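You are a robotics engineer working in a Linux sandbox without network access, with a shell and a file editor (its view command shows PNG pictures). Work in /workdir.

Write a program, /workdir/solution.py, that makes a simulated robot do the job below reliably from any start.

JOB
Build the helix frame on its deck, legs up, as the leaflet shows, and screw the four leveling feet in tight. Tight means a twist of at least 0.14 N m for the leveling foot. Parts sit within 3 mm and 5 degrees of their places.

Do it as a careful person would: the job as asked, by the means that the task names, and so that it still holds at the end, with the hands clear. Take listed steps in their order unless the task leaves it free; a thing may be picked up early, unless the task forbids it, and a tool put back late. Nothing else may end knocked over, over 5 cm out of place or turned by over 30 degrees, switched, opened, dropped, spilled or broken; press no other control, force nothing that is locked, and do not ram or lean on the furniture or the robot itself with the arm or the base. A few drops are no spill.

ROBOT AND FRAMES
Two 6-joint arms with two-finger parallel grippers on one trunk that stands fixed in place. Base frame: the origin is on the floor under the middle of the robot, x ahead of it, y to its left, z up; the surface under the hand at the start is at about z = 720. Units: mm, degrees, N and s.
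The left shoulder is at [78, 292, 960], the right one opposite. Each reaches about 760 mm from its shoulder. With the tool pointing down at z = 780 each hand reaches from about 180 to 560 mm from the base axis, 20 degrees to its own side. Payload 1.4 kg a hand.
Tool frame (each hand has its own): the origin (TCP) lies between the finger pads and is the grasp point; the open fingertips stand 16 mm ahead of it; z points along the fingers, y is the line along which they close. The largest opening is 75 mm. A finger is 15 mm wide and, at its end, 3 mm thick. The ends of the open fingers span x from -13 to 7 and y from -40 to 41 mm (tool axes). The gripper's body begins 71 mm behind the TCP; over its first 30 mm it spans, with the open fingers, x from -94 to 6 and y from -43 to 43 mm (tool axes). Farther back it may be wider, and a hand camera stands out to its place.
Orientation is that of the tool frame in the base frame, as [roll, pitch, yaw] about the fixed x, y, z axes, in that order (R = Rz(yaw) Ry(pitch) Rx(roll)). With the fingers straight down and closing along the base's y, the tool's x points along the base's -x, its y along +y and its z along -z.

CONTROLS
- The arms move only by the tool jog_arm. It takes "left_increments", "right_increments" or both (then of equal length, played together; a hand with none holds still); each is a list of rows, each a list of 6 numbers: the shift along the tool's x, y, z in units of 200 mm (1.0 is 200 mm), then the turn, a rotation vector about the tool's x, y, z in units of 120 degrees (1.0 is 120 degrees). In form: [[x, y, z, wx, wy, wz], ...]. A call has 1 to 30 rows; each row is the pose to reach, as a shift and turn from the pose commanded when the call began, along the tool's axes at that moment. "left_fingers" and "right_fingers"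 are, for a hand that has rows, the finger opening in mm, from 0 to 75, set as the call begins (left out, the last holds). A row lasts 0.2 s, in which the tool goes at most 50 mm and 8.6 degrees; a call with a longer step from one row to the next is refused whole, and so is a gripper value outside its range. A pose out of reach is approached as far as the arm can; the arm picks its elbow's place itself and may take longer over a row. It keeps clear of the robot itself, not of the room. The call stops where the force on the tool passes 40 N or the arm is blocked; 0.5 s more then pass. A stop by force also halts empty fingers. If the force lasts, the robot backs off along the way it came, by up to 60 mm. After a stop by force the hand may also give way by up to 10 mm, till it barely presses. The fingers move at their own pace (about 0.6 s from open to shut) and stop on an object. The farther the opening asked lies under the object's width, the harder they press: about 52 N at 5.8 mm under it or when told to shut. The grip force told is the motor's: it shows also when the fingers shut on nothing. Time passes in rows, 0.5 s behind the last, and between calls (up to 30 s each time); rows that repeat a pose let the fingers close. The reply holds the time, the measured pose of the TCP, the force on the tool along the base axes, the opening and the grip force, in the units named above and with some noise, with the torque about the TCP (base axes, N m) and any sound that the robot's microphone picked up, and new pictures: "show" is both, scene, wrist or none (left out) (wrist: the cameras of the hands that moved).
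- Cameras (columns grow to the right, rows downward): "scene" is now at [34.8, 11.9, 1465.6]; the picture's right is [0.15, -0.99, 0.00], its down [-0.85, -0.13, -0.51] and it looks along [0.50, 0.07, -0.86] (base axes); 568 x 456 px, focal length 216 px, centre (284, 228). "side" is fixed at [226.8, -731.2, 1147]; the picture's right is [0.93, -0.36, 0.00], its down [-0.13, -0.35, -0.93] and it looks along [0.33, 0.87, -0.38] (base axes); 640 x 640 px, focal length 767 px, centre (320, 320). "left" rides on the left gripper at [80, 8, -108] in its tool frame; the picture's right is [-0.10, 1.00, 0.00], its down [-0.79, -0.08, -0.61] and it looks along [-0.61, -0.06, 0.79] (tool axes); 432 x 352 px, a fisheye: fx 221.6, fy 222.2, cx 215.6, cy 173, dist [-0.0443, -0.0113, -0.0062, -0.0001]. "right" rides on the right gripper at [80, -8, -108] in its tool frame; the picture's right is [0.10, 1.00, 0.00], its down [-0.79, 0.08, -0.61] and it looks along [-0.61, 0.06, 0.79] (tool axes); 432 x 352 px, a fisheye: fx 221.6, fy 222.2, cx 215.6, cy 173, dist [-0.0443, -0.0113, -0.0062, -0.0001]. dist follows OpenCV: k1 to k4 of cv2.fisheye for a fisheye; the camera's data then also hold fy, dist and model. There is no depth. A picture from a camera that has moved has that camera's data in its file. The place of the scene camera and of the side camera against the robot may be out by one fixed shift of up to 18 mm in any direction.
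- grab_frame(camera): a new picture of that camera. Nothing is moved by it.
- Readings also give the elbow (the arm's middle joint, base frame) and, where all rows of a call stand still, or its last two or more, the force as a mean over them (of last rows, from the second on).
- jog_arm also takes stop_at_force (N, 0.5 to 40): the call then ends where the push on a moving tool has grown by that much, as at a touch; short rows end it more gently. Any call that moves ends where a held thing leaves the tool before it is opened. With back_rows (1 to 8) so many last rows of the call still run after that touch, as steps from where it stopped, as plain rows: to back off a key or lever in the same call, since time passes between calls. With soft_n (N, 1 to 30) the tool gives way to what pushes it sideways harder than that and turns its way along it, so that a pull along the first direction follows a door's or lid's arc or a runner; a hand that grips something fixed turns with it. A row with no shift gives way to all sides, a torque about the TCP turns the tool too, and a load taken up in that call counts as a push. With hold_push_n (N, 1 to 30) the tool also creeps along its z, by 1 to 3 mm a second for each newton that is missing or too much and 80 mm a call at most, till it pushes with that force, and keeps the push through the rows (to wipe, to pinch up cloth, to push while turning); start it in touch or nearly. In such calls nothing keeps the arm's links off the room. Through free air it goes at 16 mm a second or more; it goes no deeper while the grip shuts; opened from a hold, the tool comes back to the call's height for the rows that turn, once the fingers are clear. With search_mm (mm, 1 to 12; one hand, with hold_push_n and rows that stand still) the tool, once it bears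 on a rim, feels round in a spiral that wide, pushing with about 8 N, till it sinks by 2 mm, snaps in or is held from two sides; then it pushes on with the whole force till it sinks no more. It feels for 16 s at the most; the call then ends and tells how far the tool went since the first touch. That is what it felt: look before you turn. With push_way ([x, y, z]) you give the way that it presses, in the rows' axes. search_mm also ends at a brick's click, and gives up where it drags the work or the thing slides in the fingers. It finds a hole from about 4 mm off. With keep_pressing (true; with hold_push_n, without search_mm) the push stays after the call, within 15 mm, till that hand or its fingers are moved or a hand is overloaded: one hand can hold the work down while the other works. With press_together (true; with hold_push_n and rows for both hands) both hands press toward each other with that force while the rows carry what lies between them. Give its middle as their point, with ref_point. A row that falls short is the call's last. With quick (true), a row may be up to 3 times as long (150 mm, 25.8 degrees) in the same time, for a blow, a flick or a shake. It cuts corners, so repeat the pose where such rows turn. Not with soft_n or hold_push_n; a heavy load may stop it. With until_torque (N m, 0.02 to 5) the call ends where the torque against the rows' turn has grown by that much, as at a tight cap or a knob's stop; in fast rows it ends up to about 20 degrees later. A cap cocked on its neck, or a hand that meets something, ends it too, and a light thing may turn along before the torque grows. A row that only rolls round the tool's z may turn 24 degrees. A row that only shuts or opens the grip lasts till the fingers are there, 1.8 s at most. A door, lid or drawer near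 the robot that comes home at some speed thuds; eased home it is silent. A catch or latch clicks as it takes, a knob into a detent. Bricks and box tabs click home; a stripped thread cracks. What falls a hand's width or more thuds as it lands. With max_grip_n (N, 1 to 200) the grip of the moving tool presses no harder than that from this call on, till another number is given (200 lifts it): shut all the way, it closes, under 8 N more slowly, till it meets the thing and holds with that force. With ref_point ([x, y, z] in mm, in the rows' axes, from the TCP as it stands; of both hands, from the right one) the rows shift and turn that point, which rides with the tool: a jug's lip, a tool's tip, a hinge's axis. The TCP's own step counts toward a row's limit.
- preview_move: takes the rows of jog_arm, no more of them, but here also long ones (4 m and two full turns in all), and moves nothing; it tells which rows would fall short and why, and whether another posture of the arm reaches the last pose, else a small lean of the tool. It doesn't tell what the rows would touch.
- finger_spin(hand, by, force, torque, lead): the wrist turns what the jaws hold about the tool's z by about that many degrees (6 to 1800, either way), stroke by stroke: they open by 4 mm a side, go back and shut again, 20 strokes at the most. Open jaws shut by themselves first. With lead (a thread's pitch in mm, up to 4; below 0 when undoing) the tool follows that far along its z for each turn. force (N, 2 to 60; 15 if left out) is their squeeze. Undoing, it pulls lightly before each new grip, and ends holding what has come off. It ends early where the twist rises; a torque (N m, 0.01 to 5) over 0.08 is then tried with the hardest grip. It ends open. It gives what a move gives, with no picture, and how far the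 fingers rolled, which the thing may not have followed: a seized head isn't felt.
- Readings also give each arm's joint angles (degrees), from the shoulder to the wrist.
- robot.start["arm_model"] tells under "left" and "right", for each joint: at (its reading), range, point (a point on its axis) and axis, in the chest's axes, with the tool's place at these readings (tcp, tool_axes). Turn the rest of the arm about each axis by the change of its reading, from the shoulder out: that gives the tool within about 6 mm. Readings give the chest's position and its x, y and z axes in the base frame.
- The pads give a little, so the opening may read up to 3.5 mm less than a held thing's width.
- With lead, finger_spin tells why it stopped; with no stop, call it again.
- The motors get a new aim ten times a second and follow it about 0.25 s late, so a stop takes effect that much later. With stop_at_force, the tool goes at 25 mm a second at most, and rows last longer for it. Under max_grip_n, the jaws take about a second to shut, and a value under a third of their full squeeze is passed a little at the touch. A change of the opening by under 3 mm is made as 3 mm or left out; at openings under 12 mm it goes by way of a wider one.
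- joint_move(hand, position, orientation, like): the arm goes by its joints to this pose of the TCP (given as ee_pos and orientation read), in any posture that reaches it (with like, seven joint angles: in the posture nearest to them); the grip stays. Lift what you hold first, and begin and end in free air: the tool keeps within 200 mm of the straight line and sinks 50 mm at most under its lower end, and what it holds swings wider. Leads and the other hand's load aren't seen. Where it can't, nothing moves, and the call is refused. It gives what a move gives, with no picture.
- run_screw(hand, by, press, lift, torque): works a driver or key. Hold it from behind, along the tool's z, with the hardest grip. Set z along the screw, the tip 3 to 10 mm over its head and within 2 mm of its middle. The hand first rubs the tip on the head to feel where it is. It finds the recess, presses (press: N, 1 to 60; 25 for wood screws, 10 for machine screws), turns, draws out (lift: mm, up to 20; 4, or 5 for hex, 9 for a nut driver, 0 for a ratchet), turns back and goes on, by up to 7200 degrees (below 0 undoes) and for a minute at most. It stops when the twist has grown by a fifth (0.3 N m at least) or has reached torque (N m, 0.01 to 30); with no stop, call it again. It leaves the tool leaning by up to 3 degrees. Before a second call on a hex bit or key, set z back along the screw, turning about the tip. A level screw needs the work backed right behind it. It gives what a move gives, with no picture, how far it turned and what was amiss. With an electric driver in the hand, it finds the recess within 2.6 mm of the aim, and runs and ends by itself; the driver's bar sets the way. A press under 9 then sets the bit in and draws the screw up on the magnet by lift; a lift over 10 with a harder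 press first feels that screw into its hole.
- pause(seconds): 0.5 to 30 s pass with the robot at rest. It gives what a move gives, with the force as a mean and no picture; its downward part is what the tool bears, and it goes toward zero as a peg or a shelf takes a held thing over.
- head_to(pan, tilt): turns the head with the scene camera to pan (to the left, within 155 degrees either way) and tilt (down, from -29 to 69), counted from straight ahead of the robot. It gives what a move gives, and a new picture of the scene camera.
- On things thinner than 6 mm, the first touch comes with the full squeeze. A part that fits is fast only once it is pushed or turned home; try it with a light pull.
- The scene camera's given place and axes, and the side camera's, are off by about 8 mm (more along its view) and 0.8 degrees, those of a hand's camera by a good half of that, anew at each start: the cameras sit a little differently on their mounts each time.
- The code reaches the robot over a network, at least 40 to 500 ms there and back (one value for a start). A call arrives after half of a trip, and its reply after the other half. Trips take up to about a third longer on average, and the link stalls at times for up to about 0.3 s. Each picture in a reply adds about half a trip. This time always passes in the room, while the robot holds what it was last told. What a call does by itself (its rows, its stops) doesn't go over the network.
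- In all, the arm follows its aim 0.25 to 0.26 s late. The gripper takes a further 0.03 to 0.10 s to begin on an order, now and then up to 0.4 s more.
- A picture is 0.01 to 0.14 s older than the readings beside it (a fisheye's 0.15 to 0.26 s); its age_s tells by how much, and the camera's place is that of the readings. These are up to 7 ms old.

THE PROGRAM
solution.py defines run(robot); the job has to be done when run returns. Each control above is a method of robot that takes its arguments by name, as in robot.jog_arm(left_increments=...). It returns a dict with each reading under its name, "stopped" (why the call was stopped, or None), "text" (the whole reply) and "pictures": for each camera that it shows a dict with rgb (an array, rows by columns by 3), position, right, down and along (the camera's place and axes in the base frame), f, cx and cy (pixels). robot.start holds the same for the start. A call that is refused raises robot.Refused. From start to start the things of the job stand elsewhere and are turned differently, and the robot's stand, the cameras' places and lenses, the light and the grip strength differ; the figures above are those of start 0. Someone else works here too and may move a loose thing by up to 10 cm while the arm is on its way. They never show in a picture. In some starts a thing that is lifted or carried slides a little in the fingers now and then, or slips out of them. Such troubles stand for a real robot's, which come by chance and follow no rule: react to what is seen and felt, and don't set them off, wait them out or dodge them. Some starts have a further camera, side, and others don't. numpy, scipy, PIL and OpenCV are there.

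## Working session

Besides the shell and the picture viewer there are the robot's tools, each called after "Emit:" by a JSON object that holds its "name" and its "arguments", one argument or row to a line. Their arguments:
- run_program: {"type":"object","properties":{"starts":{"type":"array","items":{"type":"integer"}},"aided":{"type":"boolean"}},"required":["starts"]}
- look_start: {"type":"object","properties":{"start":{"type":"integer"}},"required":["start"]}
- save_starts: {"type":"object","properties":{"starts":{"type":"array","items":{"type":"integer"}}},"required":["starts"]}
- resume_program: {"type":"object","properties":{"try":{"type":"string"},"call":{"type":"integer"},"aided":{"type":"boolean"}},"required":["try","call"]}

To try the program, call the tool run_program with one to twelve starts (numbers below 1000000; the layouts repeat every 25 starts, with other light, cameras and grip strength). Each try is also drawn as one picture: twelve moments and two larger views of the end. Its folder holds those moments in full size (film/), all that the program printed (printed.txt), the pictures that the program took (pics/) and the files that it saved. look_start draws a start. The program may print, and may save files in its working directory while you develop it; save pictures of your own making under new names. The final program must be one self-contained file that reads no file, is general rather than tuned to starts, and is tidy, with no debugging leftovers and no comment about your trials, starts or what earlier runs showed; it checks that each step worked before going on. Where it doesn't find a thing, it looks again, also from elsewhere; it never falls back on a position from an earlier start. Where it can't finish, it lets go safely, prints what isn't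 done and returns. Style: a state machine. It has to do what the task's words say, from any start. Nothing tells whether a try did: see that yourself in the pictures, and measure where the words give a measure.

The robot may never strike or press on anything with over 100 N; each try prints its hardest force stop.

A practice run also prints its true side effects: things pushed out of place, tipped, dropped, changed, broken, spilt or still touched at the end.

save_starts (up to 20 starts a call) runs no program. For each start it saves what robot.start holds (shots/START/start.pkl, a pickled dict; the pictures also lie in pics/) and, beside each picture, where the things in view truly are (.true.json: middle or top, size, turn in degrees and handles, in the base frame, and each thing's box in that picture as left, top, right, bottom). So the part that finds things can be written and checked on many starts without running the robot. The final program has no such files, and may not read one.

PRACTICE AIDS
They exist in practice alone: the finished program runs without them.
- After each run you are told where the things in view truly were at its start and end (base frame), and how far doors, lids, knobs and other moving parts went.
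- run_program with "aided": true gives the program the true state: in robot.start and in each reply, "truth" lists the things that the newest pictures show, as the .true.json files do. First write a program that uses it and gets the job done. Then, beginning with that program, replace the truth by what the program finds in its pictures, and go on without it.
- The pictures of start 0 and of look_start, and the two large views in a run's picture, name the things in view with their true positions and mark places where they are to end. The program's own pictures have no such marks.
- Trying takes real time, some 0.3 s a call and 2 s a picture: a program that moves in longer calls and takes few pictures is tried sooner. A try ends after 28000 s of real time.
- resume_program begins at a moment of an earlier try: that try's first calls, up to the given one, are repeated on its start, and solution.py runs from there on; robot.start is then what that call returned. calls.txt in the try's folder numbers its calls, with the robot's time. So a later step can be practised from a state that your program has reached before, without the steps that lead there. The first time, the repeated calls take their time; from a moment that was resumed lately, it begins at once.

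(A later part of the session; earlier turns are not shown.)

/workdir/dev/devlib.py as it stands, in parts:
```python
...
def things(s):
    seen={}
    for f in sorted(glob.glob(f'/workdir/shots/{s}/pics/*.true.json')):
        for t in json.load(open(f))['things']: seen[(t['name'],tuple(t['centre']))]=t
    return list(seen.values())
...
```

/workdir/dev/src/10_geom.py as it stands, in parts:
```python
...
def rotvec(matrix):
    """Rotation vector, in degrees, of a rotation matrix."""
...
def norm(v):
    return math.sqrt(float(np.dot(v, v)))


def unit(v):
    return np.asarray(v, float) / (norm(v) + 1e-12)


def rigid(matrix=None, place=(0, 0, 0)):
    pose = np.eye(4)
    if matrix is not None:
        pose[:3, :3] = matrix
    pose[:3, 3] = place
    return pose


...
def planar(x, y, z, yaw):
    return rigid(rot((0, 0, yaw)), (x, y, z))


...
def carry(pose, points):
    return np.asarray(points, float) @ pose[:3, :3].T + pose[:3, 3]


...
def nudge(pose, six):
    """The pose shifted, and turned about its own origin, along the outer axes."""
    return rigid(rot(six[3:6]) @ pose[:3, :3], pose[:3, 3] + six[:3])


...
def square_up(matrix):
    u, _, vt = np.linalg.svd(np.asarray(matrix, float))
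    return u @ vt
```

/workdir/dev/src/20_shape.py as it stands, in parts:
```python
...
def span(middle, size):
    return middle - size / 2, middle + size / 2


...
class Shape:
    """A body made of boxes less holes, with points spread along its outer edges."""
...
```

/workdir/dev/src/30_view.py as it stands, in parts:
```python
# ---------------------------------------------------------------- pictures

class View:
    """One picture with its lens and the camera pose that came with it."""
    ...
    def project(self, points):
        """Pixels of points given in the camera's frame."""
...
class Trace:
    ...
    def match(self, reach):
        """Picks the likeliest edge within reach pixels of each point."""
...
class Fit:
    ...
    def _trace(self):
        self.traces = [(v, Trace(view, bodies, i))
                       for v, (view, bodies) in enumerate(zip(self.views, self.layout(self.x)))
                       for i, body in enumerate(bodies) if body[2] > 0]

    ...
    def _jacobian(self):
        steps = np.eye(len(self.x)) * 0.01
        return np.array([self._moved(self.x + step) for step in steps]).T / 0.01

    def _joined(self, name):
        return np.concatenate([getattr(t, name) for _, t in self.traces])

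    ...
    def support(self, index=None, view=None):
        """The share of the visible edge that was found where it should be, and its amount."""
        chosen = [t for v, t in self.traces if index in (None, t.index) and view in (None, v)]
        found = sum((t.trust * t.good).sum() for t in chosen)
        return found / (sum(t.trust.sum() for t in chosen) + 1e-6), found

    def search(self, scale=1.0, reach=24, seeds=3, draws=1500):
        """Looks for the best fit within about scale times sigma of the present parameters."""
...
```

View /tmp/a.png

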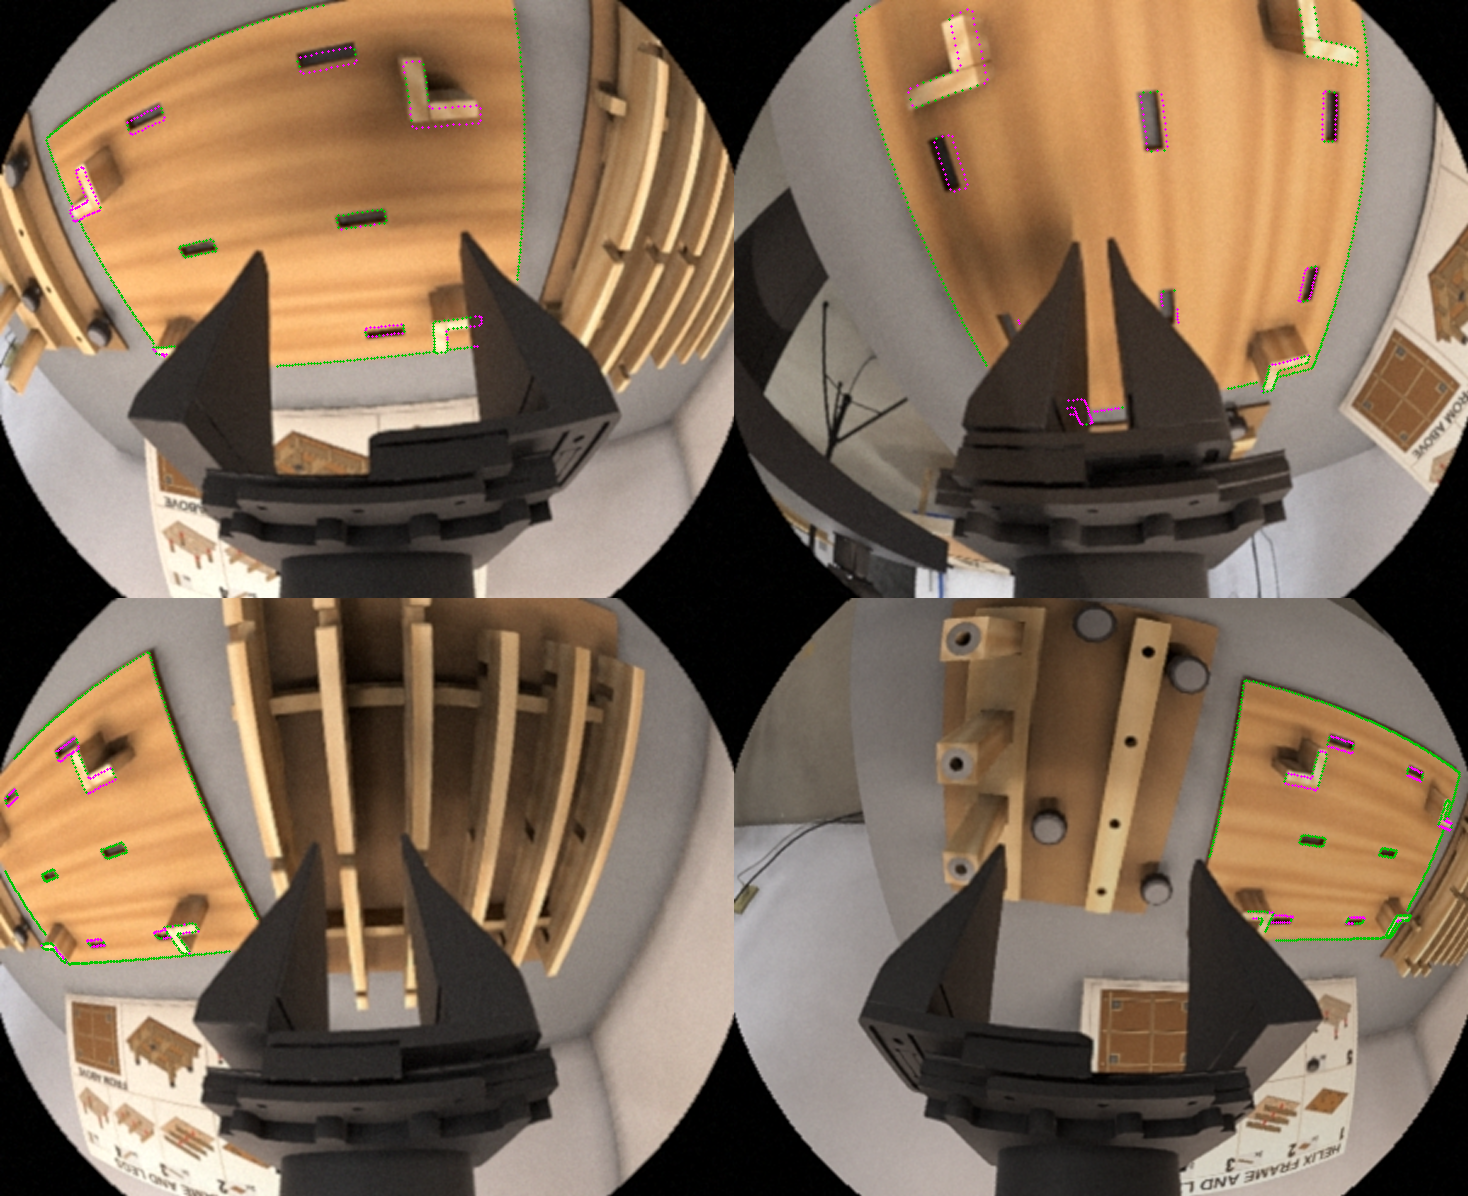

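```bash
cd /workdir/runs/004_start0; python3 -c "
import cv2, numpy as np
a=cv2.imread('film/09_69s.png');b=cv2.imread('pics/079_side.png');print(a.shape,cv2.imread('film.png').shape)
h=640
a=cv2.resize(a,(int(a.shape[1]*h/a.shape[0]),h))
cv2.imwrite('/tmp/a.png',np.hstack([a,b]))"
```

```text
(400, 640, 3) (1000, 1280, 3)
```

View /tmp/a.png

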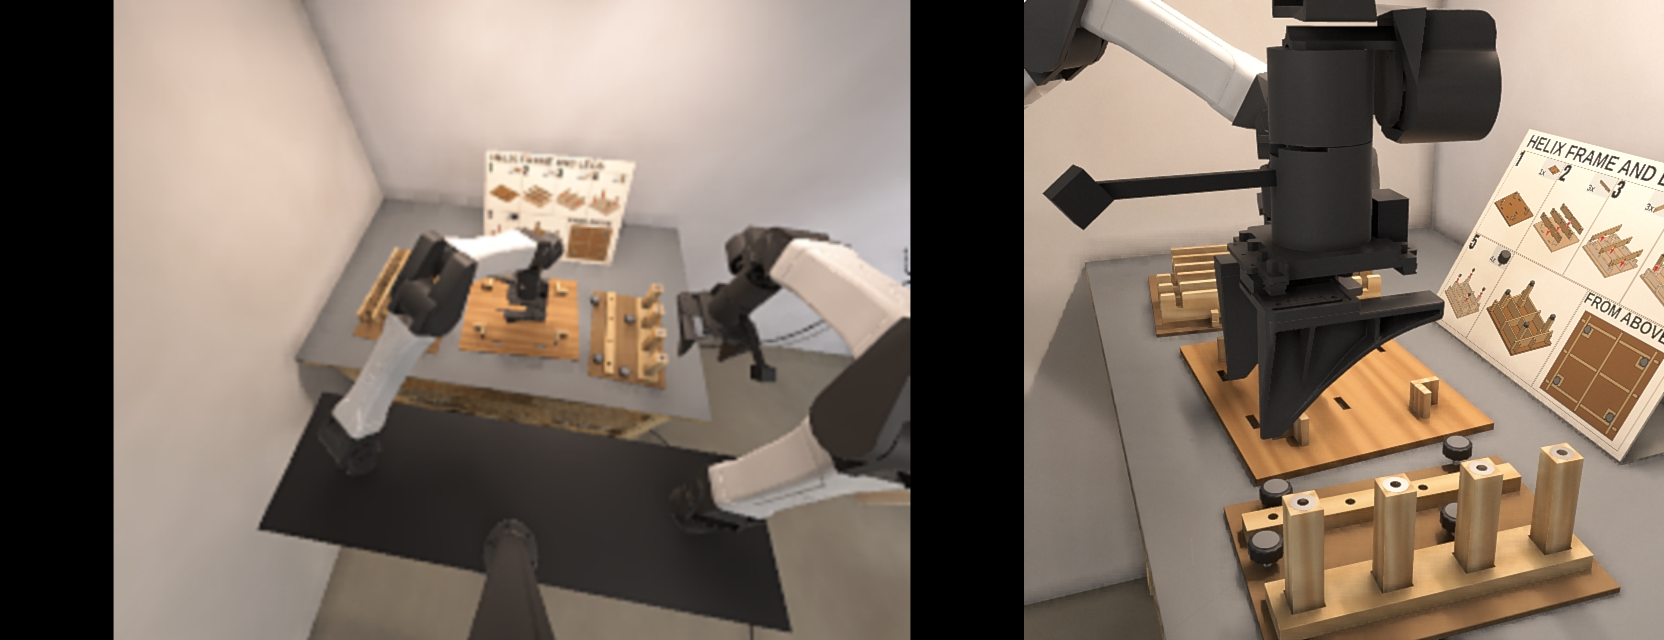

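```bash
cd /workdir/dev; cat > src/40_kin.py <<'EOF'
# ---------------------------------------------------------------- arm kinematics

JOINTS = [0, 1, 3, 4, 5, 6]  # of the seven readings, those that belong to real joints


class Chain:
    """Kinematics of one arm: a turning base, three hinges in one plane and a two-axis wrist."""

    def __init__(self, model, chest):
        self.at = np.array(model["at"])[JOINTS]
        self.axes = np.array([unit(model["axis"][i]) for i in JOINTS])
        self.points = np.array(model["point"])[JOINTS] + chest
        self.limits = np.array(model["range"])[JOINTS]
        self.home = rigid(square_up(np.array(model["tool_axes"]).T), np.array(model["tcp"]) + chest)
        self.sign = round(self.axes[0, 2])
        tool, points, _ = self.links([0, 0, 90, 0, 90, 0])
        self.base = np.array([*points[0, :2], points[1, 2]])
        self.shoulder = points[1, 0] - points[0, 0]
        self.upper = points[2, 2] - points[1, 2]
        fore = points[3] - points[2]
        self.fore, self.crook = norm(fore), math.degrees(math.atan2(fore[2], fore[0]))
        self.wrist = points[4, 0] - points[3, 0]
        self.centre = carry(inv(tool), [points[4, 0], points[3, 1], points[3, 2]])

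    def links(self, angles):
        """The tool's pose, and a point and the axis of each joint."""
        pose, points, axes = np.eye(4), [], []
        for point, axis, angle in zip(self.points, self.axes, np.asarray(angles) - self.at):
            points.append(carry(pose, point))
            axes.append(pose[:3, :3] @ axis)
            matrix = rot(axis * angle)
            pose = pose @ rigid(matrix, point - matrix @ point)
        return pose @ self.home, np.array(points), np.array(axes)

    def pose(self, angles):
        return self.links(angles)[0]

    def jacobian(self, angles):
        tool, points, axes = self.links(angles)
        return np.vstack([np.radians(np.cross(axes, tool[:3, 3] - points)).T, axes.T])

    def solve(self, pose):
        """Joint angles for a tool pose, and the room left to the nearest limit (below 0: none)."""
        x, y, z = carry(pose, self.centre) - self.base
        swing = math.atan2(y, x)
        c, s = math.cos(swing), math.sin(swing)
        m = np.array([[c, s, 0], [-s, c, 0], [0, 0, 1]]) @ pose[:3, :3]
        dip = math.atan2(-m[2, 2], m[0, 2])
        side = math.asin(max(-1.0, min(1.0, m[1, 2])))
        roll = math.atan2(m[1, 0], m[1, 1])
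        out = math.hypot(x, y) - self.shoulder - self.wrist * math.cos(dip)
        up = z + self.wrist * math.sin(dip)
        stretch = math.hypot(out, up)
        spare = self.upper + self.fore - stretch
        cosine = (stretch ** 2 - self.upper ** 2 - self.fore ** 2) / (2 * self.upper * self.fore)
        bend = math.acos(max(-1.0, min(1.0, cosine)))
        lean = math.atan2(out, up) - math.atan2(self.fore * math.sin(bend), self.upper + self.fore * math.cos(bend))
        angles = np.degrees([self.sign * swing, lean, bend, dip - lean - bend, -self.sign * side, self.sign * roll])
        angles += (0, 0, self.crook, 90 - self.crook, 90, 0)
        room = min((angles - self.limits[:, 0]).min(), (self.limits[:, 1] - angles).min(), spare / 2)
        return angles, room
EOF
cat > t2.py <<'EOF'
from devlib import *
d=pickle.load(open('../shots/0/start.pkl','rb'))
for h in('left','right'):
    K=Chain(d['arm_model'][h],np.array(d['chest position']))
    print(K.base,K.shoulder,K.upper,K.fore,K.crook,K.wrist,K.centre)
    rng=np.random.default_rng(0)
    for i in range(3):
        q=rng.uniform([-40,0,30,-40,40,-100],[40,70,120,80,140,100]);print(q,K.solve(K.pose(q)))
EOF
python3 t2.py
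cat > exp1.py <<'EOF'
import pickle,time
def down(p,yaw=0,pitch=0): return rigid(rot((0,0,yaw))@rot((0,180-pitch,0)),p)
def run(robot):
    np.set_printoptions(precision=2,suppress=True,linewidth=160)
    st=robot.start; log=[]; fr=[]
    K={h:Chain(st['arm_model'][h],np.array(st['chest position'])) for h in('left','right')}
    Q=lambda r,h:np.array(r[h+'_joint angles'])[JOINTS]
    cmd={h:K[h].pose(Q(st,h)) for h in K}
    def play(h,poses,**k):
        r=None
        for i in range(0,len(poses),30):
            ch=poses[i:i+30];rows=[]
            for T in ch:
                D=inv(cmd[h])@T; rows.append([float(v) for v in np.r_[D[:3,3]/200,rotvec(D[:3,:3])/120]])
            r=robot.jog_arm(**{h+'_increments':rows},**(k if i+30>=len(poses) else {}))
            cmd[h]=ch[-1]
        if r['stopped']: print('STOP',r['stopped'])
        return r
    def path(h,T):
        q0=K[h].solve(cmd[h])[0];q1=K[h].solve(T)[0]
        for n in range(1,90):
            P=[K[h].pose(q0+(q1-q0)*(i/n)) for i in range(n+1)]
            if all(norm(gap(a,b)[:3])<45 and norm(gap(a,b)[3:])<8.2 for a,b in zip(P,P[1:])): return P[1:]
    def go(h,T,**k):
        P=path(h,T); return play(h,P+[P[-1]],**k)
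    for h,y in(('left',300),('right',-380)):
        T=down((300,y,940));t0=time.time()
        r=robot.joint_move(hand=h,position=[300,y,940],orientation=[180,0,180]);cmd[h]=T
        print('joint_move',r['clock'],time.time()-t0,r[h+'_ee_pos'],r[h+'_orientation'])
    r=robot.grab_frame(camera='scene');log.append(('scene',r))
    truth={t['name']:t for t in r['truth']}
    dk=np.array(truth['frame deck']['centre'])
    rng=np.random.default_rng(1)
    for h,y in(('left',300),('right',-380)):
        n=0;s=1 if h=='left' else -1
        while n<14:
            p=(rng.uniform(330,dk[0]+10),dk[1]+s*rng.uniform(-40,130) if n<10 else dk[1]+s*rng.uniform(200,330),rng.uniform(850,900) if n<10 else 895)
            T=rigid(rot((0,0,-s*rng.uniform(-20,110) if n<10 else rng.uniform(-20,20)))@rot((0,-rng.uniform(-10,35),0))@rot((rng.uniform(-20,20),0,0))@rot((0,180,0)),p)
            if K[h].solve(T)[1]<5: continue
            r=go(h,T,show='wrist',**{h+'_fingers':float(rng.choice([0,20,40,75]))});n+=1
            log.append((h,r))
        go(h,down((400,y*.6,900)))
        if h=='left':
            band=np.array([.3,1.3,.9,.6,.3,.4])
            base=K[h].solve(cmd[h])[0]
            for meth in range(4):
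                for i in range(5):
                    T=nudge(K[h].pose(base),rng.normal(size=6)*(6,6,6,1,1,1));q=K[h].solve(T)[0]
                    sg=np.sign(q-Q(r,h))
                    if meth==0: qs=[q,q]
                    if meth==1: qs=[q+sg*band]*3
                    if meth==2: qs=[q+sg*band*1.8*(1-k/10)*(-1)**k for k in range(11)]
                    if meth==3: qs=[q+sg*band*1.6*(1-k/8)*(-1)**k for k in range(8) for _ in range(2)]+[q]
                    r=play(h,[K[h].pose(x) for x in qs])
                    print(meth,Q(r,h)-q,gap(T,K[h].pose(Q(r,h))))
        go(h,down((300,y,940)))
    pickle.dump(log,open('log.pkl','wb'))
EOF
cat > build.py <<'EOF'
import sys,glob,os
skip=('90',) if len(sys.argv)>1 and not os.environ.get('MAIN') else ()
parts=[open(f).read().strip('\n') for f in sorted(glob.glob('/workdir/dev/src/*.py')) if os.path.basename(f)[:2] not in skip]
parts+=[open(f).read().strip('\n') for f in sys.argv[1:]]
open('/workdir/solution.py','w').write('\n\n\n'.join(parts)+'\n')
compile(open('/workdir/solution.py').read(),'solution.py','exec')
EOF
python3 build.py exp1.py
```

```text
[ 59.9 300.  960. ] 20.000240235727098 264.0484955252764 252.24944003902166 13.755003926590229 74.03159428609047 [ -44.09   -0.03 -166.27]
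[ 10.96  18.89  33.69 -38.02 121.33  82.55] (array([ 10.95,  18.86,  33.75, -38.05, 121.32,  82.56]), np.float64(3.91677689813028))
[  8.53  51.06  78.93  72.21 121.59 -99.45] (array([  8.54,  51.05,  78.95,  72.2 , 121.58, -99.45]), np.float64(15.798893681518862))
[ 28.59   2.35  95.67 -18.92 126.32   8.29] (array([ 28.59,   2.35,  95.68, -18.93, 126.31,   8.29]), np.float64(51.68552672382603))
[  59.9 -300.   960. ] 19.997137295464874 263.9869198882434 252.22333357562286 13.774696982399645 74.06029458580815 [ -43.92   -0.04 -166.28]
[ 10.96  18.89  33.69 -38.02 121.33  82.55] (array([ 10.97,  18.88,  33.68, -38.02, 121.33,  82.54]), np.float64(3.880989770460019))
[  8.53  51.06  78.93  72.21 121.59 -99.45] (array([  8.53,  51.06,  78.92,  72.21, 121.59, -99.45]), np.float64(15.790859763082992))
[ 28.59   2.35  95.67 -18.92 126.32   8.29] (array([ 28.6 ,   2.35,  95.68, -18.93, 126.32,   8.29]), np.float64(51.678644914512674))
```

Emit:
{"name": "run_program", "arguments": {
  "starts": [2,6,18,21],
  "aided": true
}}

```text
start 2: the program ran to its end; ended at 134 s after 55 calls; force stops 0; side effects: none; picture: runs/005_start2/film.png
truly, at the start (base frame, mm): frame deck middle [375.0, -62.0, 740.0], turned -178.0 degrees; long joist middle [379.0, 237.0, 751.0], turned 3.0 degrees; cross joist middle [372.0, 362.0, 755.0], turned 3.0 degrees; long joist middle [382.0, 195.0, 751.0], turned 3.0 degrees; cross joist middle [375.0, 320.0, 755.0], turned 3.0 degrees; long joist middle [384.0, 153.0, 751.0], turned 3.0 degrees; cross joist middle [377.0, 278.0, 755.0], turned 3.0 degrees; frame leg middle [247.0, -393.0, 776.0], turned -103.0 degrees; frame leg middle [315.0, -408.0, 776.0], turned -103.0 degrees; frame leg middle [384.0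, -424.0, 776.0], turned -103.0 degrees; frame leg middle [452.0, -439.0, 776.0], turned -103.0 degrees; leveling foot middle [274.0, -257.0, 739.0], turned 176.0 degrees; leveling foot middle [332.0, -358.0, 739.0], turned 28.0 degrees; leveling foot middle [465.0, -376.0, 741.0], turned -23.0 degrees; leveling foot middle [419.0, -271.0, 733.0], turned -7.0 degrees; leg rack middle [361.0, -367.0, 731.0], turned -103.0 degrees
truly, at the end (base frame, mm): frame deck middle [375.0, -62.0, 740.0], turned -178.0 degrees; long joist middle [379.0, 237.0, 751.0], turned 3.0 degrees; cross joist middle [372.0, 362.0, 755.0], turned 3.0 degrees; long joist middle [382.0, 195.0, 751.0], turned 3.0 degrees; cross joist middle [375.0, 320.0, 755.0], turned 3.0 degrees; long joist middle [384.0, 153.0, 751.0], turned 3.0 degrees; cross joist middle [377.0, 278.0, 755.0], turned 3.0 degrees; frame leg middle [247.0, -393.0, 776.0], turned -103.0 degrees; frame leg middle [315.0, -408.0, 776.0], turned -103.0 degrees; frame leg middle [384.0, -424.0, 776.0], turned -103.0 degrees; frame leg middle [452.0, -439.0, 776.0], turned -103.0 degrees; leveling foot middle [274.0, -257.0, 739.0], turned 176.0 degrees; leveling foot middle [332.0, -358.0, 739.0], turned 28.0 degrees; leveling foot middle [465.0, -376.0, 741.0], turned -23.0 degrees; leveling foot middle [419.0, -271.0, 733.0], turned -7.0 degrees; leg rack middle [361.0, -367.0, 731.0], turned -103.0 degrees
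joint_move 1.3 1.7592597007751465 [301.4, 299.8, 939.5] [179.8, -0.4, -179.7]
joint_move 2.7 1.577075719833374 [301.6, -379.2, 943.5] [-180.0, 0.5, -179.9]
0 [ 0.29  0.43  0.33 -0.67  0.61  0.36] [ 0.61 -0.53 -4.43  0.61 -0.08  0.07]
0 [-0.34  0.98 -0.7   0.49 -0.56 -0.49] [ 0.65  0.63 -2.73 -0.31  0.9  -0.16]
0 [ 0.23 -0.85  0.42 -0.52  0.53  0.49] [ 0.96 -0.61  3.09  0.26 -1.06  0.23]
0 [-0.34  1.52 -0.77  0.58 -0.5  -0.44] [ 0.12  1.   -5.66 -0.09  1.41 -0.1 ]
0 [ 0.01  0.14 -0.04 -0.03 -0.    0.35] [ 0.17 -0.38 -0.73  0.02  0.05  0.33]
1 [-0.07 -0.8   0.75 -0.44 -0.02  0.05] [-1.04  0.64  1.43 -0.17 -0.47  0.11]
1 [ 0.08  0.32  0.29 -0.47 -0.04 -0.08] [-0.04 -0.56 -3.22  0.01  0.13 -0.17]
1 [-0.03  0.7  -0.39 -0.02  0.11  0.01] [ 1.38  0.04 -2.83  0.19  0.24  0.03]
1 [-0.08 -0.42  0.83 -0.16  0.09  0.16] [-2.68  1.48 -0.66  0.16  0.2   0.23]
1 [ 0.13  0.63 -0.46  0.37  0.14  0.05] [-0.04 -0.47 -1.87  0.29  0.47 -0.1 ]
2 [-0.06  0.07  0.15 -0.13 -0.23 -0.19] [-0.35 -0.07 -1.01 -0.18  0.16 -0.14]
2 [ 0.02  0.23  0.22 -0.26  0.03  0.01] [-0.22 -0.   -2.33  0.08  0.16 -0.02]
2 [-0.   -0.21  0.54 -0.3  -0.17  0.04] [-1.21 -0.18 -0.91 -0.16  0.07  0.04]
2 [-0.08 -0.02  0.52 -0.15 -0.08 -0.18] [-1.82  0.96 -1.89  0.03  0.35 -0.11]
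2 [ 0.01  0.05  0.14 -0.06 -0.09  0.16] [-0.51 -0.28 -0.83 -0.04  0.13  0.14]
3 [ 0.    0.13  0.37 -0.13 -0.   -0.08] [-1.37  0.41 -2.16  0.09  0.34 -0.09]
3 [ 0.02  0.08 -0.06 -0.08  0.11  0.04] [ 0.6  -0.01 -0.33  0.08 -0.1   0.01]
3 [-0.06 -0.01  0.22 -0.16 -0.09  0.03] [-0.29  0.16 -0.81 -0.07  0.06  0.08]
3 [ 0.    0.15  0.   -0.08 -0.04 -0.05] [ 0.14 -0.15 -0.94 -0.02  0.07 -0.06]
3 [ 0.09 -0.05  0.2  -0.13  0.02 -0.04] [-0.54 -0.33 -0.51  0.02  0.   -0.14]

start 6: the program ran to its end; ended at 118 s after 55 calls; force stops 0; side effects: none; picture: runs/005_start6/film.png
truly, at the start (base frame, mm): frame deck middle [447.0, 3.0, 740.0], turned -91.0 degrees; long joist middle [433.0, 293.0, 751.0], turned 1.0 degrees; cross joist middle [431.0, 419.0, 755.0], turned 1.0 degrees; long joist middle [434.0, 251.0, 751.0], turned 1.0 degrees; cross joist middle [432.0, 377.0, 755.0], turned 1.0 degrees; long joist middle [435.0, 209.0, 751.0], turned 1.0 degrees; cross joist middle [433.0, 335.0, 755.0], turned 1.0 degrees; frame leg middle [311.0, -347.0, 776.0], turned -91.0 degrees; frame leg middle [381.0, -348.0, 776.0], turned -91.0 degrees; frame leg middle [451.0, -350.0, 776.0], turned -91.0 degrees; frame leg middle [521.0, -352.0, 776.0], turned -91.0 degrees; leveling foot middle [331.0, -297.0, 739.0], turned -134.0 degrees; leveling foot middle [324.0, -202.0, 739.0], turned 55.0 degrees; leveling foot middle [538.0, -193.0, 733.0], turned -175.0 degrees; leveling foot middle [485.0, -208.0, 739.0], turned 142.0 degrees; leg rack middle [418.0, -299.0, 731.0], turned -91.0 degrees
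truly, at the end (base frame, mm): frame deck middle [447.0, 3.0, 740.0], turned -91.0 degrees; long joist middle [433.0, 293.0, 751.0], turned 1.0 degrees; cross joist middle [431.0, 419.0, 755.0], turned 1.0 degrees; long joist middle [434.0, 251.0, 751.0], turned 1.0 degrees; cross joist middle [432.0, 377.0, 755.0], turned 1.0 degrees; long joist middle [435.0, 209.0, 751.0], turned 1.0 degrees; cross joist middle [433.0, 335.0, 755.0], turned 1.0 degrees; frame leg middle [311.0, -347.0, 776.0], turned -91.0 degrees; frame leg middle [381.0, -348.0, 776.0], turned -91.0 degrees; frame leg middle [451.0, -350.0, 776.0], turned -91.0 degrees; frame leg middle [521.0, -352.0, 776.0], turned -91.0 degrees; leveling foot middle [331.0, -297.0, 739.0], turned -134.0 degrees; leveling foot middle [324.0, -202.0, 739.0], turned 55.0 degrees; leveling foot middle [538.0, -193.0, 733.0], turned -175.0 degrees; leveling foot middle [485.0, -208.0, 739.0], turned 142.0 degrees; leg rack middle [418.0, -299.0, 731.0], turned -91.0 degrees
joint_move 1.1 1.483165979385376 [300.7, 300.3, 939.7] [179.4, -0.4, 180.0]
joint_move 2.4 1.7797353267669678 [301.6, -379.5, 938.8] [179.9, -0.6, 179.7]
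0 [-0.18 -0.48  0.27 -0.52  0.69 -0.44] [ 2.22  2.85  1.34  0.43 -0.9  -0.27]
0 [ 0.22  0.96 -0.33  0.56  0.31 -0.02] [-1.87 -0.07 -4.24  0.62  1.07 -0.25]
0 [-0.39 -0.74  0.59 -0.51  0.15 -0.21] [ 0.88  2.82  1.89 -0.06 -0.67  0.17]
0 [-0.01 -0.32  0.32 -0.21  0.39 -0.52] [-0.01  1.62  0.51  0.3  -0.33 -0.52]
0 [-0.18  0.97 -0.32  0.29 -0.43 -0.42] [-0.6   0.36 -4.29 -0.06  1.06 -0.24]
1 [-0.15  0.54 -0.47 -0.38  0.1  -0.14] [ 3.55  0.23 -1.87 -0.   -0.32  0.01]
1 [ 0.05 -0.07  0.42  0.24  0.22  0.16] [-2.91  1.06 -0.99  0.39  0.51  0.1 ]
1 [-0.01 -0.55 -0.25 -0.04 -0.06 -0.11] [ 1.7  -0.69  4.14 -0.33 -0.77 -0.11]
1 [ 0.14  0.31  0.37  0.13 -0.23 -0.27] [-3.13 -0.49 -3.01  0.03  0.84 -0.42]
1 [ 0.13  0.31  0.24 -0.39  0.07  0.03] [-0.23 -0.7  -3.01  0.11  0.13 -0.11]
2 [-0.01 -0.01  0.06  0.18 -0.02  0.03] [-0.99  0.25  0.01  0.05  0.22  0.03]
2 [-0.07  0.36 -0.22  0.06 -0.02  0.12] [ 0.52  0.07 -1.33  0.05  0.2   0.19]
2 [-0.02  0.03  0.27 -0.06  0.08 -0.04] [-0.98  0.64 -1.2   0.15  0.2  -0.02]
2 [-0.07  0.27  0.11  0.06  0.    0.15] [-0.98  0.6  -1.95  0.14  0.42  0.21]
2 [-0.07  0.19  0.08  0.13 -0.09  0.03] [-0.97  0.43 -1.32  0.04  0.41  0.09]
3 [ 0.02  0.22  0.06  0.1   0.03 -0.03] [-0.94  0.24 -1.44  0.15  0.35 -0.05]
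3 [-0.04  0.12 -0.3   0.36 -0.09  0.02] [-0.08 -0.1   0.65 -0.03  0.2   0.05]
3 [ 0.07 -0.02  0.29  0.04  0.03  0.15] [-1.68 -0.05 -0.91  0.11  0.3   0.08]
3 [-0.02 -0.07 -0.05 -0.1   0.03 -0.12] [ 0.76  0.04  0.51 -0.04 -0.22 -0.1 ]
3 [ 0.01  0.19 -0.23  0.19  0.07  0.16] [ 0.18 -0.09 -0.17  0.11  0.12  0.15]

start 18: the program ran to its end; ended at 117 s after 55 calls; force stops 0; side effects: none; picture: runs/005_start18/film.png
truly, at the start (base frame, mm): frame deck middle [390.0, 50.0, 740.0], turned -90.0 degrees; long joist middle [371.0, 359.0, 751.0], turned -5.0 degrees; cross joist middle [382.0, 485.0, 755.0], turned -5.0 degrees; long joist middle [368.0, 318.0, 751.0], turned -5.0 degrees; cross joist middle [378.0, 443.0, 755.0], turned -5.0 degrees; long joist middle [364.0, 276.0, 751.0], turned -5.0 degrees; cross joist middle [375.0, 401.0, 755.0], turned -5.0 degrees; frame leg middle [279.0, -315.0, 776.0], turned -87.0 degrees; frame leg middle [349.0, -312.0, 776.0], turned -87.0 degrees; frame leg middle [419.0, -308.0, 776.0], turned -87.0 degrees; frame leg middle [488.0, -305.0, 776.0], turned -87.0 degrees; leveling foot middle [275.0, -245.0, 739.0], turned -72.0 degrees; leveling foot middle [408.0, -155.0, 733.0], turned 29.0 degrees; leveling foot middle [363.0, -265.0, 739.0], turned -28.0 degrees; leveling foot middle [479.0, -178.0, 739.0], turned 138.0 degrees; joist rack middle [373.0, 380.0, 734.0], turned -95.0 degrees
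truly, at the end (base frame, mm): frame deck middle [390.0, 50.0, 740.0], turned -90.0 degrees; long joist middle [371.0, 359.0, 751.0], turned -5.0 degrees; cross joist middle [382.0, 485.0, 755.0], turned -5.0 degrees; long joist middle [368.0, 318.0, 751.0], turned -5.0 degrees; cross joist middle [378.0, 443.0, 755.0], turned -5.0 degrees; long joist middle [364.0, 276.0, 751.0], turned -5.0 degrees; cross joist middle [375.0, 401.0, 755.0], turned -5.0 degrees; frame leg middle [279.0, -315.0, 776.0], turned -87.0 degrees; frame leg middle [349.0, -312.0, 776.0], turned -87.0 degrees; frame leg middle [419.0, -308.0, 776.0], turned -87.0 degrees; frame leg middle [488.0, -305.0, 776.0], turned -87.0 degrees; leveling foot middle [275.0, -245.0, 739.0], turned -72.0 degrees; leveling foot middle [408.0, -155.0, 733.0], turned 29.0 degrees; leveling foot middle [363.0, -265.0, 739.0], turned -28.0 degrees; leveling foot middle [479.0, -178.0, 739.0], turned 138.0 degrees; joist rack middle [373.0, 380.0, 734.0], turned -95.0 degrees
joint_move 1.0 1.5831491947174072 [300.3, 297.3, 939.6] [-179.7, -0.4, 180.0]
joint_move 1.9 1.0248525142669678 [300.9, -381.9, 942.5] [-179.8, 0.1, -179.9]
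0 [-0.18  1.07  0.4  -0.54  0.22  0.06] [-0.27  1.84 -8.19  0.49  0.82  0.24]
0 [ 0.27  0.81 -0.09  0.17  0.52  0.42] [-1.16 -0.28 -4.5   0.75  0.71  0.16]
0 [-0.36  1.06 -0.42  0.92 -0.66 -0.43] [-2.62  1.36 -3.74 -0.16  1.69 -0.06]
0 [ 0.12 -1.08  0.8  -0.69  0.34  0.25] [ 0.1  -0.06  3.03  0.06 -1.02  0.13]
0 [-0.16  1.   -0.19  0.51 -0.5  -0.28] [-2.26  0.39 -4.64 -0.08  1.4  -0.11]
1 [-0.11  0.02  0.14 -0.   -0.1   0.11] [-0.56  0.44 -0.56 -0.05  0.17  0.23]
1 [ 0.01 -0.02  0.43 -0.41  0.18  0.12] [-0.24  0.38 -1.78  0.17 -0.05  0.11]
1 [-0.14  0.59 -0.03 -0.54 -0.03 -0.02] [ 1.93  0.12 -3.74 -0.02  0.03  0.12]
1 [-0.05  0.48  0.09 -0.49  0.11 -0.02] [ 1.18  0.2  -3.54  0.13  0.04  0.02]
1 [ 0.1  -0.14  0.5  -0.13 -0.1   0.22] [-2.07 -0.56 -1.03 -0.03  0.25  0.12]
2 [ 0.01  0.21  0.32 -0.2   0.05  0.11] [-0.95  0.16 -2.53  0.14  0.3   0.1 ]
2 [ 0.02  0.05  0.03  0.1  -0.12  0.07] [-0.78 -0.41 -0.29 -0.06  0.2   0.05]
2 [ 0.    0.11  0.2  -0.13  0.03 -0.13] [-0.52  0.26 -1.43  0.09  0.16 -0.13]
2 [ 0.08  0.37  0.02  0.03 -0.17  0.01] [-0.8  -0.87 -2.21 -0.04  0.44 -0.07]
2 [-0.1   0.05  0.2   0.08 -0.28  0.08] [-1.43  0.09 -0.96 -0.17  0.41  0.17]
3 [-0.11 -0.07  0.22 -0.13 -0.08 -0.18] [-0.27  0.62 -0.42 -0.08  0.04 -0.07]
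3 [-0.12  0.2  -0.36  0.1   0.   -0.11] [ 1.33  0.42  0.2  -0.01 -0.05  0.01]
3 [ 0.1  -0.05  0.32 -0.14 -0.09 -0.  ] [-1.23 -0.58 -0.94 -0.05  0.15 -0.1 ]
3 [ 0.03  0.06 -0.2   0.17  0.12 -0.01] [ 0.23  0.02  0.45  0.12 -0.01 -0.04]
3 [0.08 0.02 0.08 0.25 0.06 0.21] [-1.56 -0.18 -0.25  0.15  0.32  0.13]

start 21: the program ran to its end; ended at 130 s after 55 calls; force stops 0; side effects: none; picture: runs/005_start21/film.png
truly, at the start (base frame, mm): frame deck middle [387.0, -85.0, 740.0], turned 171.0 degrees; long joist middle [366.0, 198.0, 751.0], turned 0.0 degrees; cross joist middle [366.0, 324.0, 755.0], turned 0.0 degrees; long joist middle [365.0, 156.0, 751.0], turned 0.0 degrees; cross joist middle [366.0, 282.0, 755.0], turned 0.0 degrees; long joist middle [365.0, 114.0, 751.0], turned 0.0 degrees; cross joist middle [366.0, 240.0, 755.0], turned 0.0 degrees; frame leg middle [259.0, -474.0, 776.0], turned -89.0 degrees; frame leg middle [329.0, -473.0, 776.0], turned -89.0 degrees; frame leg middle [399.0, -472.0, 776.0], turned -89.0 degrees; frame leg middle [469.0, -471.0, 776.0], turned -89.0 degrees; leveling foot middle [304.0, -326.0, 739.0], turned -114.0 degrees; leveling foot middle [393.0, -282.0, 733.0], turned -6.0 degrees; leveling foot middle [404.0, -427.0, 739.0], turned -13.0 degrees; leveling foot middle [492.0, -415.0, 739.0], turned -165.0 degrees; leg rack middle [363.0, -422.0, 731.0], turned -89.0 degrees
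truly, at the end (base frame, mm): frame deck middle [387.0, -85.0, 740.0], turned 171.0 degrees; long joist middle [366.0, 198.0, 751.0], turned 0.0 degrees; cross joist middle [366.0, 324.0, 755.0], turned 0.0 degrees; long joist middle [365.0, 156.0, 751.0], turned 0.0 degrees; cross joist middle [366.0, 282.0, 755.0], turned 0.0 degrees; long joist middle [365.0, 114.0, 751.0], turned 0.0 degrees; cross joist middle [366.0, 240.0, 755.0], turned 0.0 degrees; frame leg middle [259.0, -474.0, 776.0], turned -89.0 degrees; frame leg middle [329.0, -473.0, 776.0], turned -89.0 degrees; frame leg middle [399.0, -472.0, 776.0], turned -89.0 degrees; frame leg middle [469.0, -471.0, 776.0], turned -89.0 degrees; leveling foot middle [304.0, -326.0, 739.0], turned -114.0 degrees; leveling foot middle [393.0, -282.0, 733.0], turned -6.0 degrees; leveling foot middle [404.0, -427.0, 739.0], turned -13.0 degrees; leveling foot middle [492.0, -415.0, 739.0], turned -165.0 degrees; leg rack middle [363.0, -422.0, 731.0], turned -89.0 degrees
joint_move 1.4 1.8972773551940918 [301.1, 299.4, 939.3] [179.9, -0.4, -179.7]
joint_move 2.8 1.671905279159546 [300.7, -380.6, 938.6] [179.7, -0.4, -179.9]
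0 [ 0.38  0.13  1.04 -0.89  0.6   0.73] [-1.87 -0.71 -5.29  0.66  0.11  0.36]
0 [-0.05  0.58  0.21 -0.13 -0.37 -0.22] [-1.39 -0.25 -4.04 -0.15  0.73 -0.17]
0 [ 0.43 -1.26  1.63 -1.35  0.52  0.56] [-1.57 -1.26  0.66  0.25 -1.07  0.12]
0 [-0.15  0.51  0.63 -0.25 -0.31 -0.27] [-2.65  1.05 -5.34 -0.02  0.96 -0.11]
0 [ 0.2  -0.87  0.87 -0.46  0.19  0.52] [-1.75 -0.59  1.66  0.06 -0.5   0.32]
1 [ 0.22 -0.2   0.66 -0.57  0.37  0.42] [-0.87 -0.37 -1.71  0.31 -0.21  0.21]
1 [ 0.17  0.51 -0.01 -0.49 -0.14 -0.01] [ 0.9  -1.89 -3.26 -0.13  0.06 -0.18]
1 [ 0.27  0.59 -0.08 -0.04  0.1   0.09] [-0.62 -1.35 -3.26  0.24  0.42 -0.18]
1 [-0.19 -0.53  0.73 -0.09 -0.12  0.03] [-2.47  1.55  0.43 -0.07  0.15  0.22]
1 [ 0.13  0.33  0.05 -0.25  0.13  0.02] [ 0.27 -0.54 -2.3   0.17  0.08 -0.11]
2 [ 0.04  0.06  0.15 -0.05 -0.14 -0.02] [-0.87 -0.37 -0.93 -0.07  0.2  -0.05]
2 [ 0.12  0.13  0.32 -0.09  0.22  0.18] [-1.44  0.23 -1.99  0.33  0.28  0.07]
2 [ 0.09  0.08  0.04  0.07  0.02 -0.09] [-0.78 -0.26 -0.59  0.08  0.19 -0.17]
2 [ 0.02  0.07  0.13  0.03 -0.09 -0.01] [-0.98 -0.09 -0.85 -0.01  0.25 -0.02]
2 [ 0.    0.04  0.04 -0.09  0.   -0.07] [ 0.05  0.01 -0.45  0.01  0.   -0.07]
3 [ 0.09  0.22  0.07  0.15  0.19 -0.21] [-1.24  0.45 -1.45  0.3   0.38 -0.29]
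3 [ 0.11 -0.03  0.35 -0.3  -0.01  0.01] [-0.74 -0.5  -1.25  0.01  0.02 -0.1 ]
3 [ 0.04  0.08 -0.18  0.22  0.2   0.2 ] [-0.07  0.21  0.3   0.24  0.05  0.16]
3 [-0.1   0.24 -0.29  0.2   0.05 -0.28] [ 0.54  0.88 -0.23  0.09  0.13 -0.17]
3 [-0.02 -0.06  0.2  -0.05  0.01  0.13] [-0.75  0.24 -0.39  0.04  0.09  0.15]
```

```bash
ls /workdir/runs
```

```text
003_start2
004_start0
005_start18
005_start2
005_start21
005_start6
```

```bash
cd /workdir/dev; cat > dims.py <<'EOF'
from devlib import *
def group_offsets(fits,sym=(0,1),zfree=()):
    """least squares for offsets of edges (grouped by symmetric identity), with each fit's own parameters free"""
    keys={};blocks=[]
    for f in fits:
        scene=f.layout(f.x);f._trace()
        for _,t in f.traces:t.match(3)
        J=f._jacobian();off=f._joined('offset');w=np.concatenate([t.quality*t.trust for _,t in f.traces])
        ent=[];r0=0
        for v,t in f.traces:
            pose=scene[v][t.index][1];nm=getattr(t.shape,'name','')
            for nrm in(t.shape.flank[t.pick],t.shape.face[t.pick]):
                d=((t.view.project(carry(pose,t.points+0.1*nrm))-t.start)*t.normal).sum(1)/0.1
                for i,(p,n) in enumerate(zip(t.points,nrm)):
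                    a=int(np.abs(n).argmax());sg=np.sign(p[a]) if a in getattr(t.shape,'sym',sym) else 1
                    if a==2 and (nm,round(p[2],1)) not in zfree: continue
                    k=(nm,'xyz'[a],round(p[a]*sg,2),int(n[a]*sg),round(p[2],1))
                    if a==2:k=k[:4]+(0,)
                    ent.append((r0+i,keys.setdefault(k,len(keys)),d[i]*n[a]*sg))
            r0+=len(t.points)
        blocks.append((J,off,w,ent,f))
    n=len(keys);g=np.zeros(n);xs=[np.zeros(b[0].shape[1]) for b in blocks]
    for width in(2,1.5,1,.7,.5,.5):
        H=np.eye(n)*1;b=np.zeros(n);cnt=np.zeros(n);sav=[]
        for (J,off,w,ent,f),x in zip(blocks,xs):
            G=np.zeros((len(off),n))
            for i,k,d in ent:G[i,k]+=d
            W=w/(1+((off-J@x-G@g)/width)**2)**2
            A=np.linalg.inv(J.T@(J*W[:,None])+np.diag(f.sigma**-2));B=J.T@(G*W[:,None]);c=J.T@(W*off)
            H+=G.T@(G*W[:,None])-B.T@A@B;b+=G.T@(W*off)-B.T@A@c;cnt+=((G!=0)*W[:,None]).sum(0);sav.append((A,B,c))
        g=np.linalg.solve(H,b);xs=[A@(c-B@g) for A,B,c in sav]
    for k in sorted(keys): 
        if cnt[keys[k]]>20: print(k,'->%.2f'%(k[2]+g[keys[k]]),'n=%d'%cnt[keys[k]])
EOF
cat > t3.py <<'EOF'
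from dims import *
def deck(sl=30.5,sw=10,sx=60,sy=105,bx=106,by=76,bt=9,bl=24,t=8):
    B=[box(span(0,330),span(0,270),(0,t))]
    for i,j in itertools.product((1,-1),repeat=2):
        B+=[box((i*(bx-bt),i*bx),(j*(by-bt),j*(by+bl)),(t,41)),box((i*bx,i*(bx+bl)),(j*(by-bt),j*by),(t,41))]
    H=[box(span(x,sl),span(y,sw),(-1,t+0.01)) for x in(-sx,sx) for y in(-sy,0,sy)]
    return Shape(B,H,step=3,tint=lambda p:np.where(p[:,2:]<20,ORANGE,(0,.6,.8)),keep=lambda p,a,f:f[:,2]>.5)
D=deck()
fits=[];data={}
for s in(2,6,18,21):
    log=pickle.load(open(f'../runs/005_start{s}/log.pkl','rb'))
    t=[t for t in things(s) if t['name']=='frame deck'][0];T=planar(*t['centre'][:2],720,t['yaw'])
    data[s]=[]
    for h,r in log[1:]:
        v=View(r['pictures'][h])
        f=Fit([v],lambda x,v=v,T=T:[[(D,inv(nudge(v.given,x))@T,1)]],[8,8,8,2.5,2.5,2.5]).search()
        sh,n=f.support()
        if sh>.6 and n>150: fits.append(f);data[s].append((h,r[h+'_joint angles'],v.given,nudge(v.given,f.x),f.normal,r[h+'_ee_pos'],r[h+'_orientation']))
        else: print(s,h,'poor',sh,n)
print(len(fits))
group_offsets(fits,zfree=[('',41.0)])
pickle.dump(data,open('camdata.pkl','wb'))
EOF
python3 t3.py
```

```text
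18 left poor 0.9999999928064031 139.01251432944187
111
('', 'x', np.float64(44.75), 1, np.float64(8.0)) ->44.89 n=1014
('', 'x', np.float64(75.25), -1, np.float64(8.0)) ->75.30 n=919
('', 'x', np.float64(97.0), -1, np.float64(41.0)) ->96.71 n=2320
('', 'x', np.float64(106.0), 1, np.float64(41.0)) ->105.69 n=1632
('', 'x', np.float64(130.0), 1, np.float64(41.0)) ->129.19 n=543
('', 'x', np.float64(165.0), 1, np.float64(8.0)) ->165.36 n=8409
('', 'y', np.float64(5.0), -1, np.float64(8.0)) ->4.63 n=2766
('', 'y', np.float64(67.0), -1, np.float64(41.0)) ->66.69 n=2282
('', 'y', np.float64(76.0), 1, np.float64(41.0)) ->75.60 n=1615
('', 'y', np.float64(100.0), 1, np.float64(8.0)) ->100.55 n=2539
('', 'y', np.float64(100.0), 1, np.float64(41.0)) ->99.04 n=518
('', 'y', np.float64(110.0), -1, np.float64(8.0)) ->109.75 n=2314
('', 'y', np.float64(135.0), 1, np.float64(8.0)) ->135.33 n=11593
('', 'z', np.float64(41.0), 1, 0) ->39.99 n=8911
```

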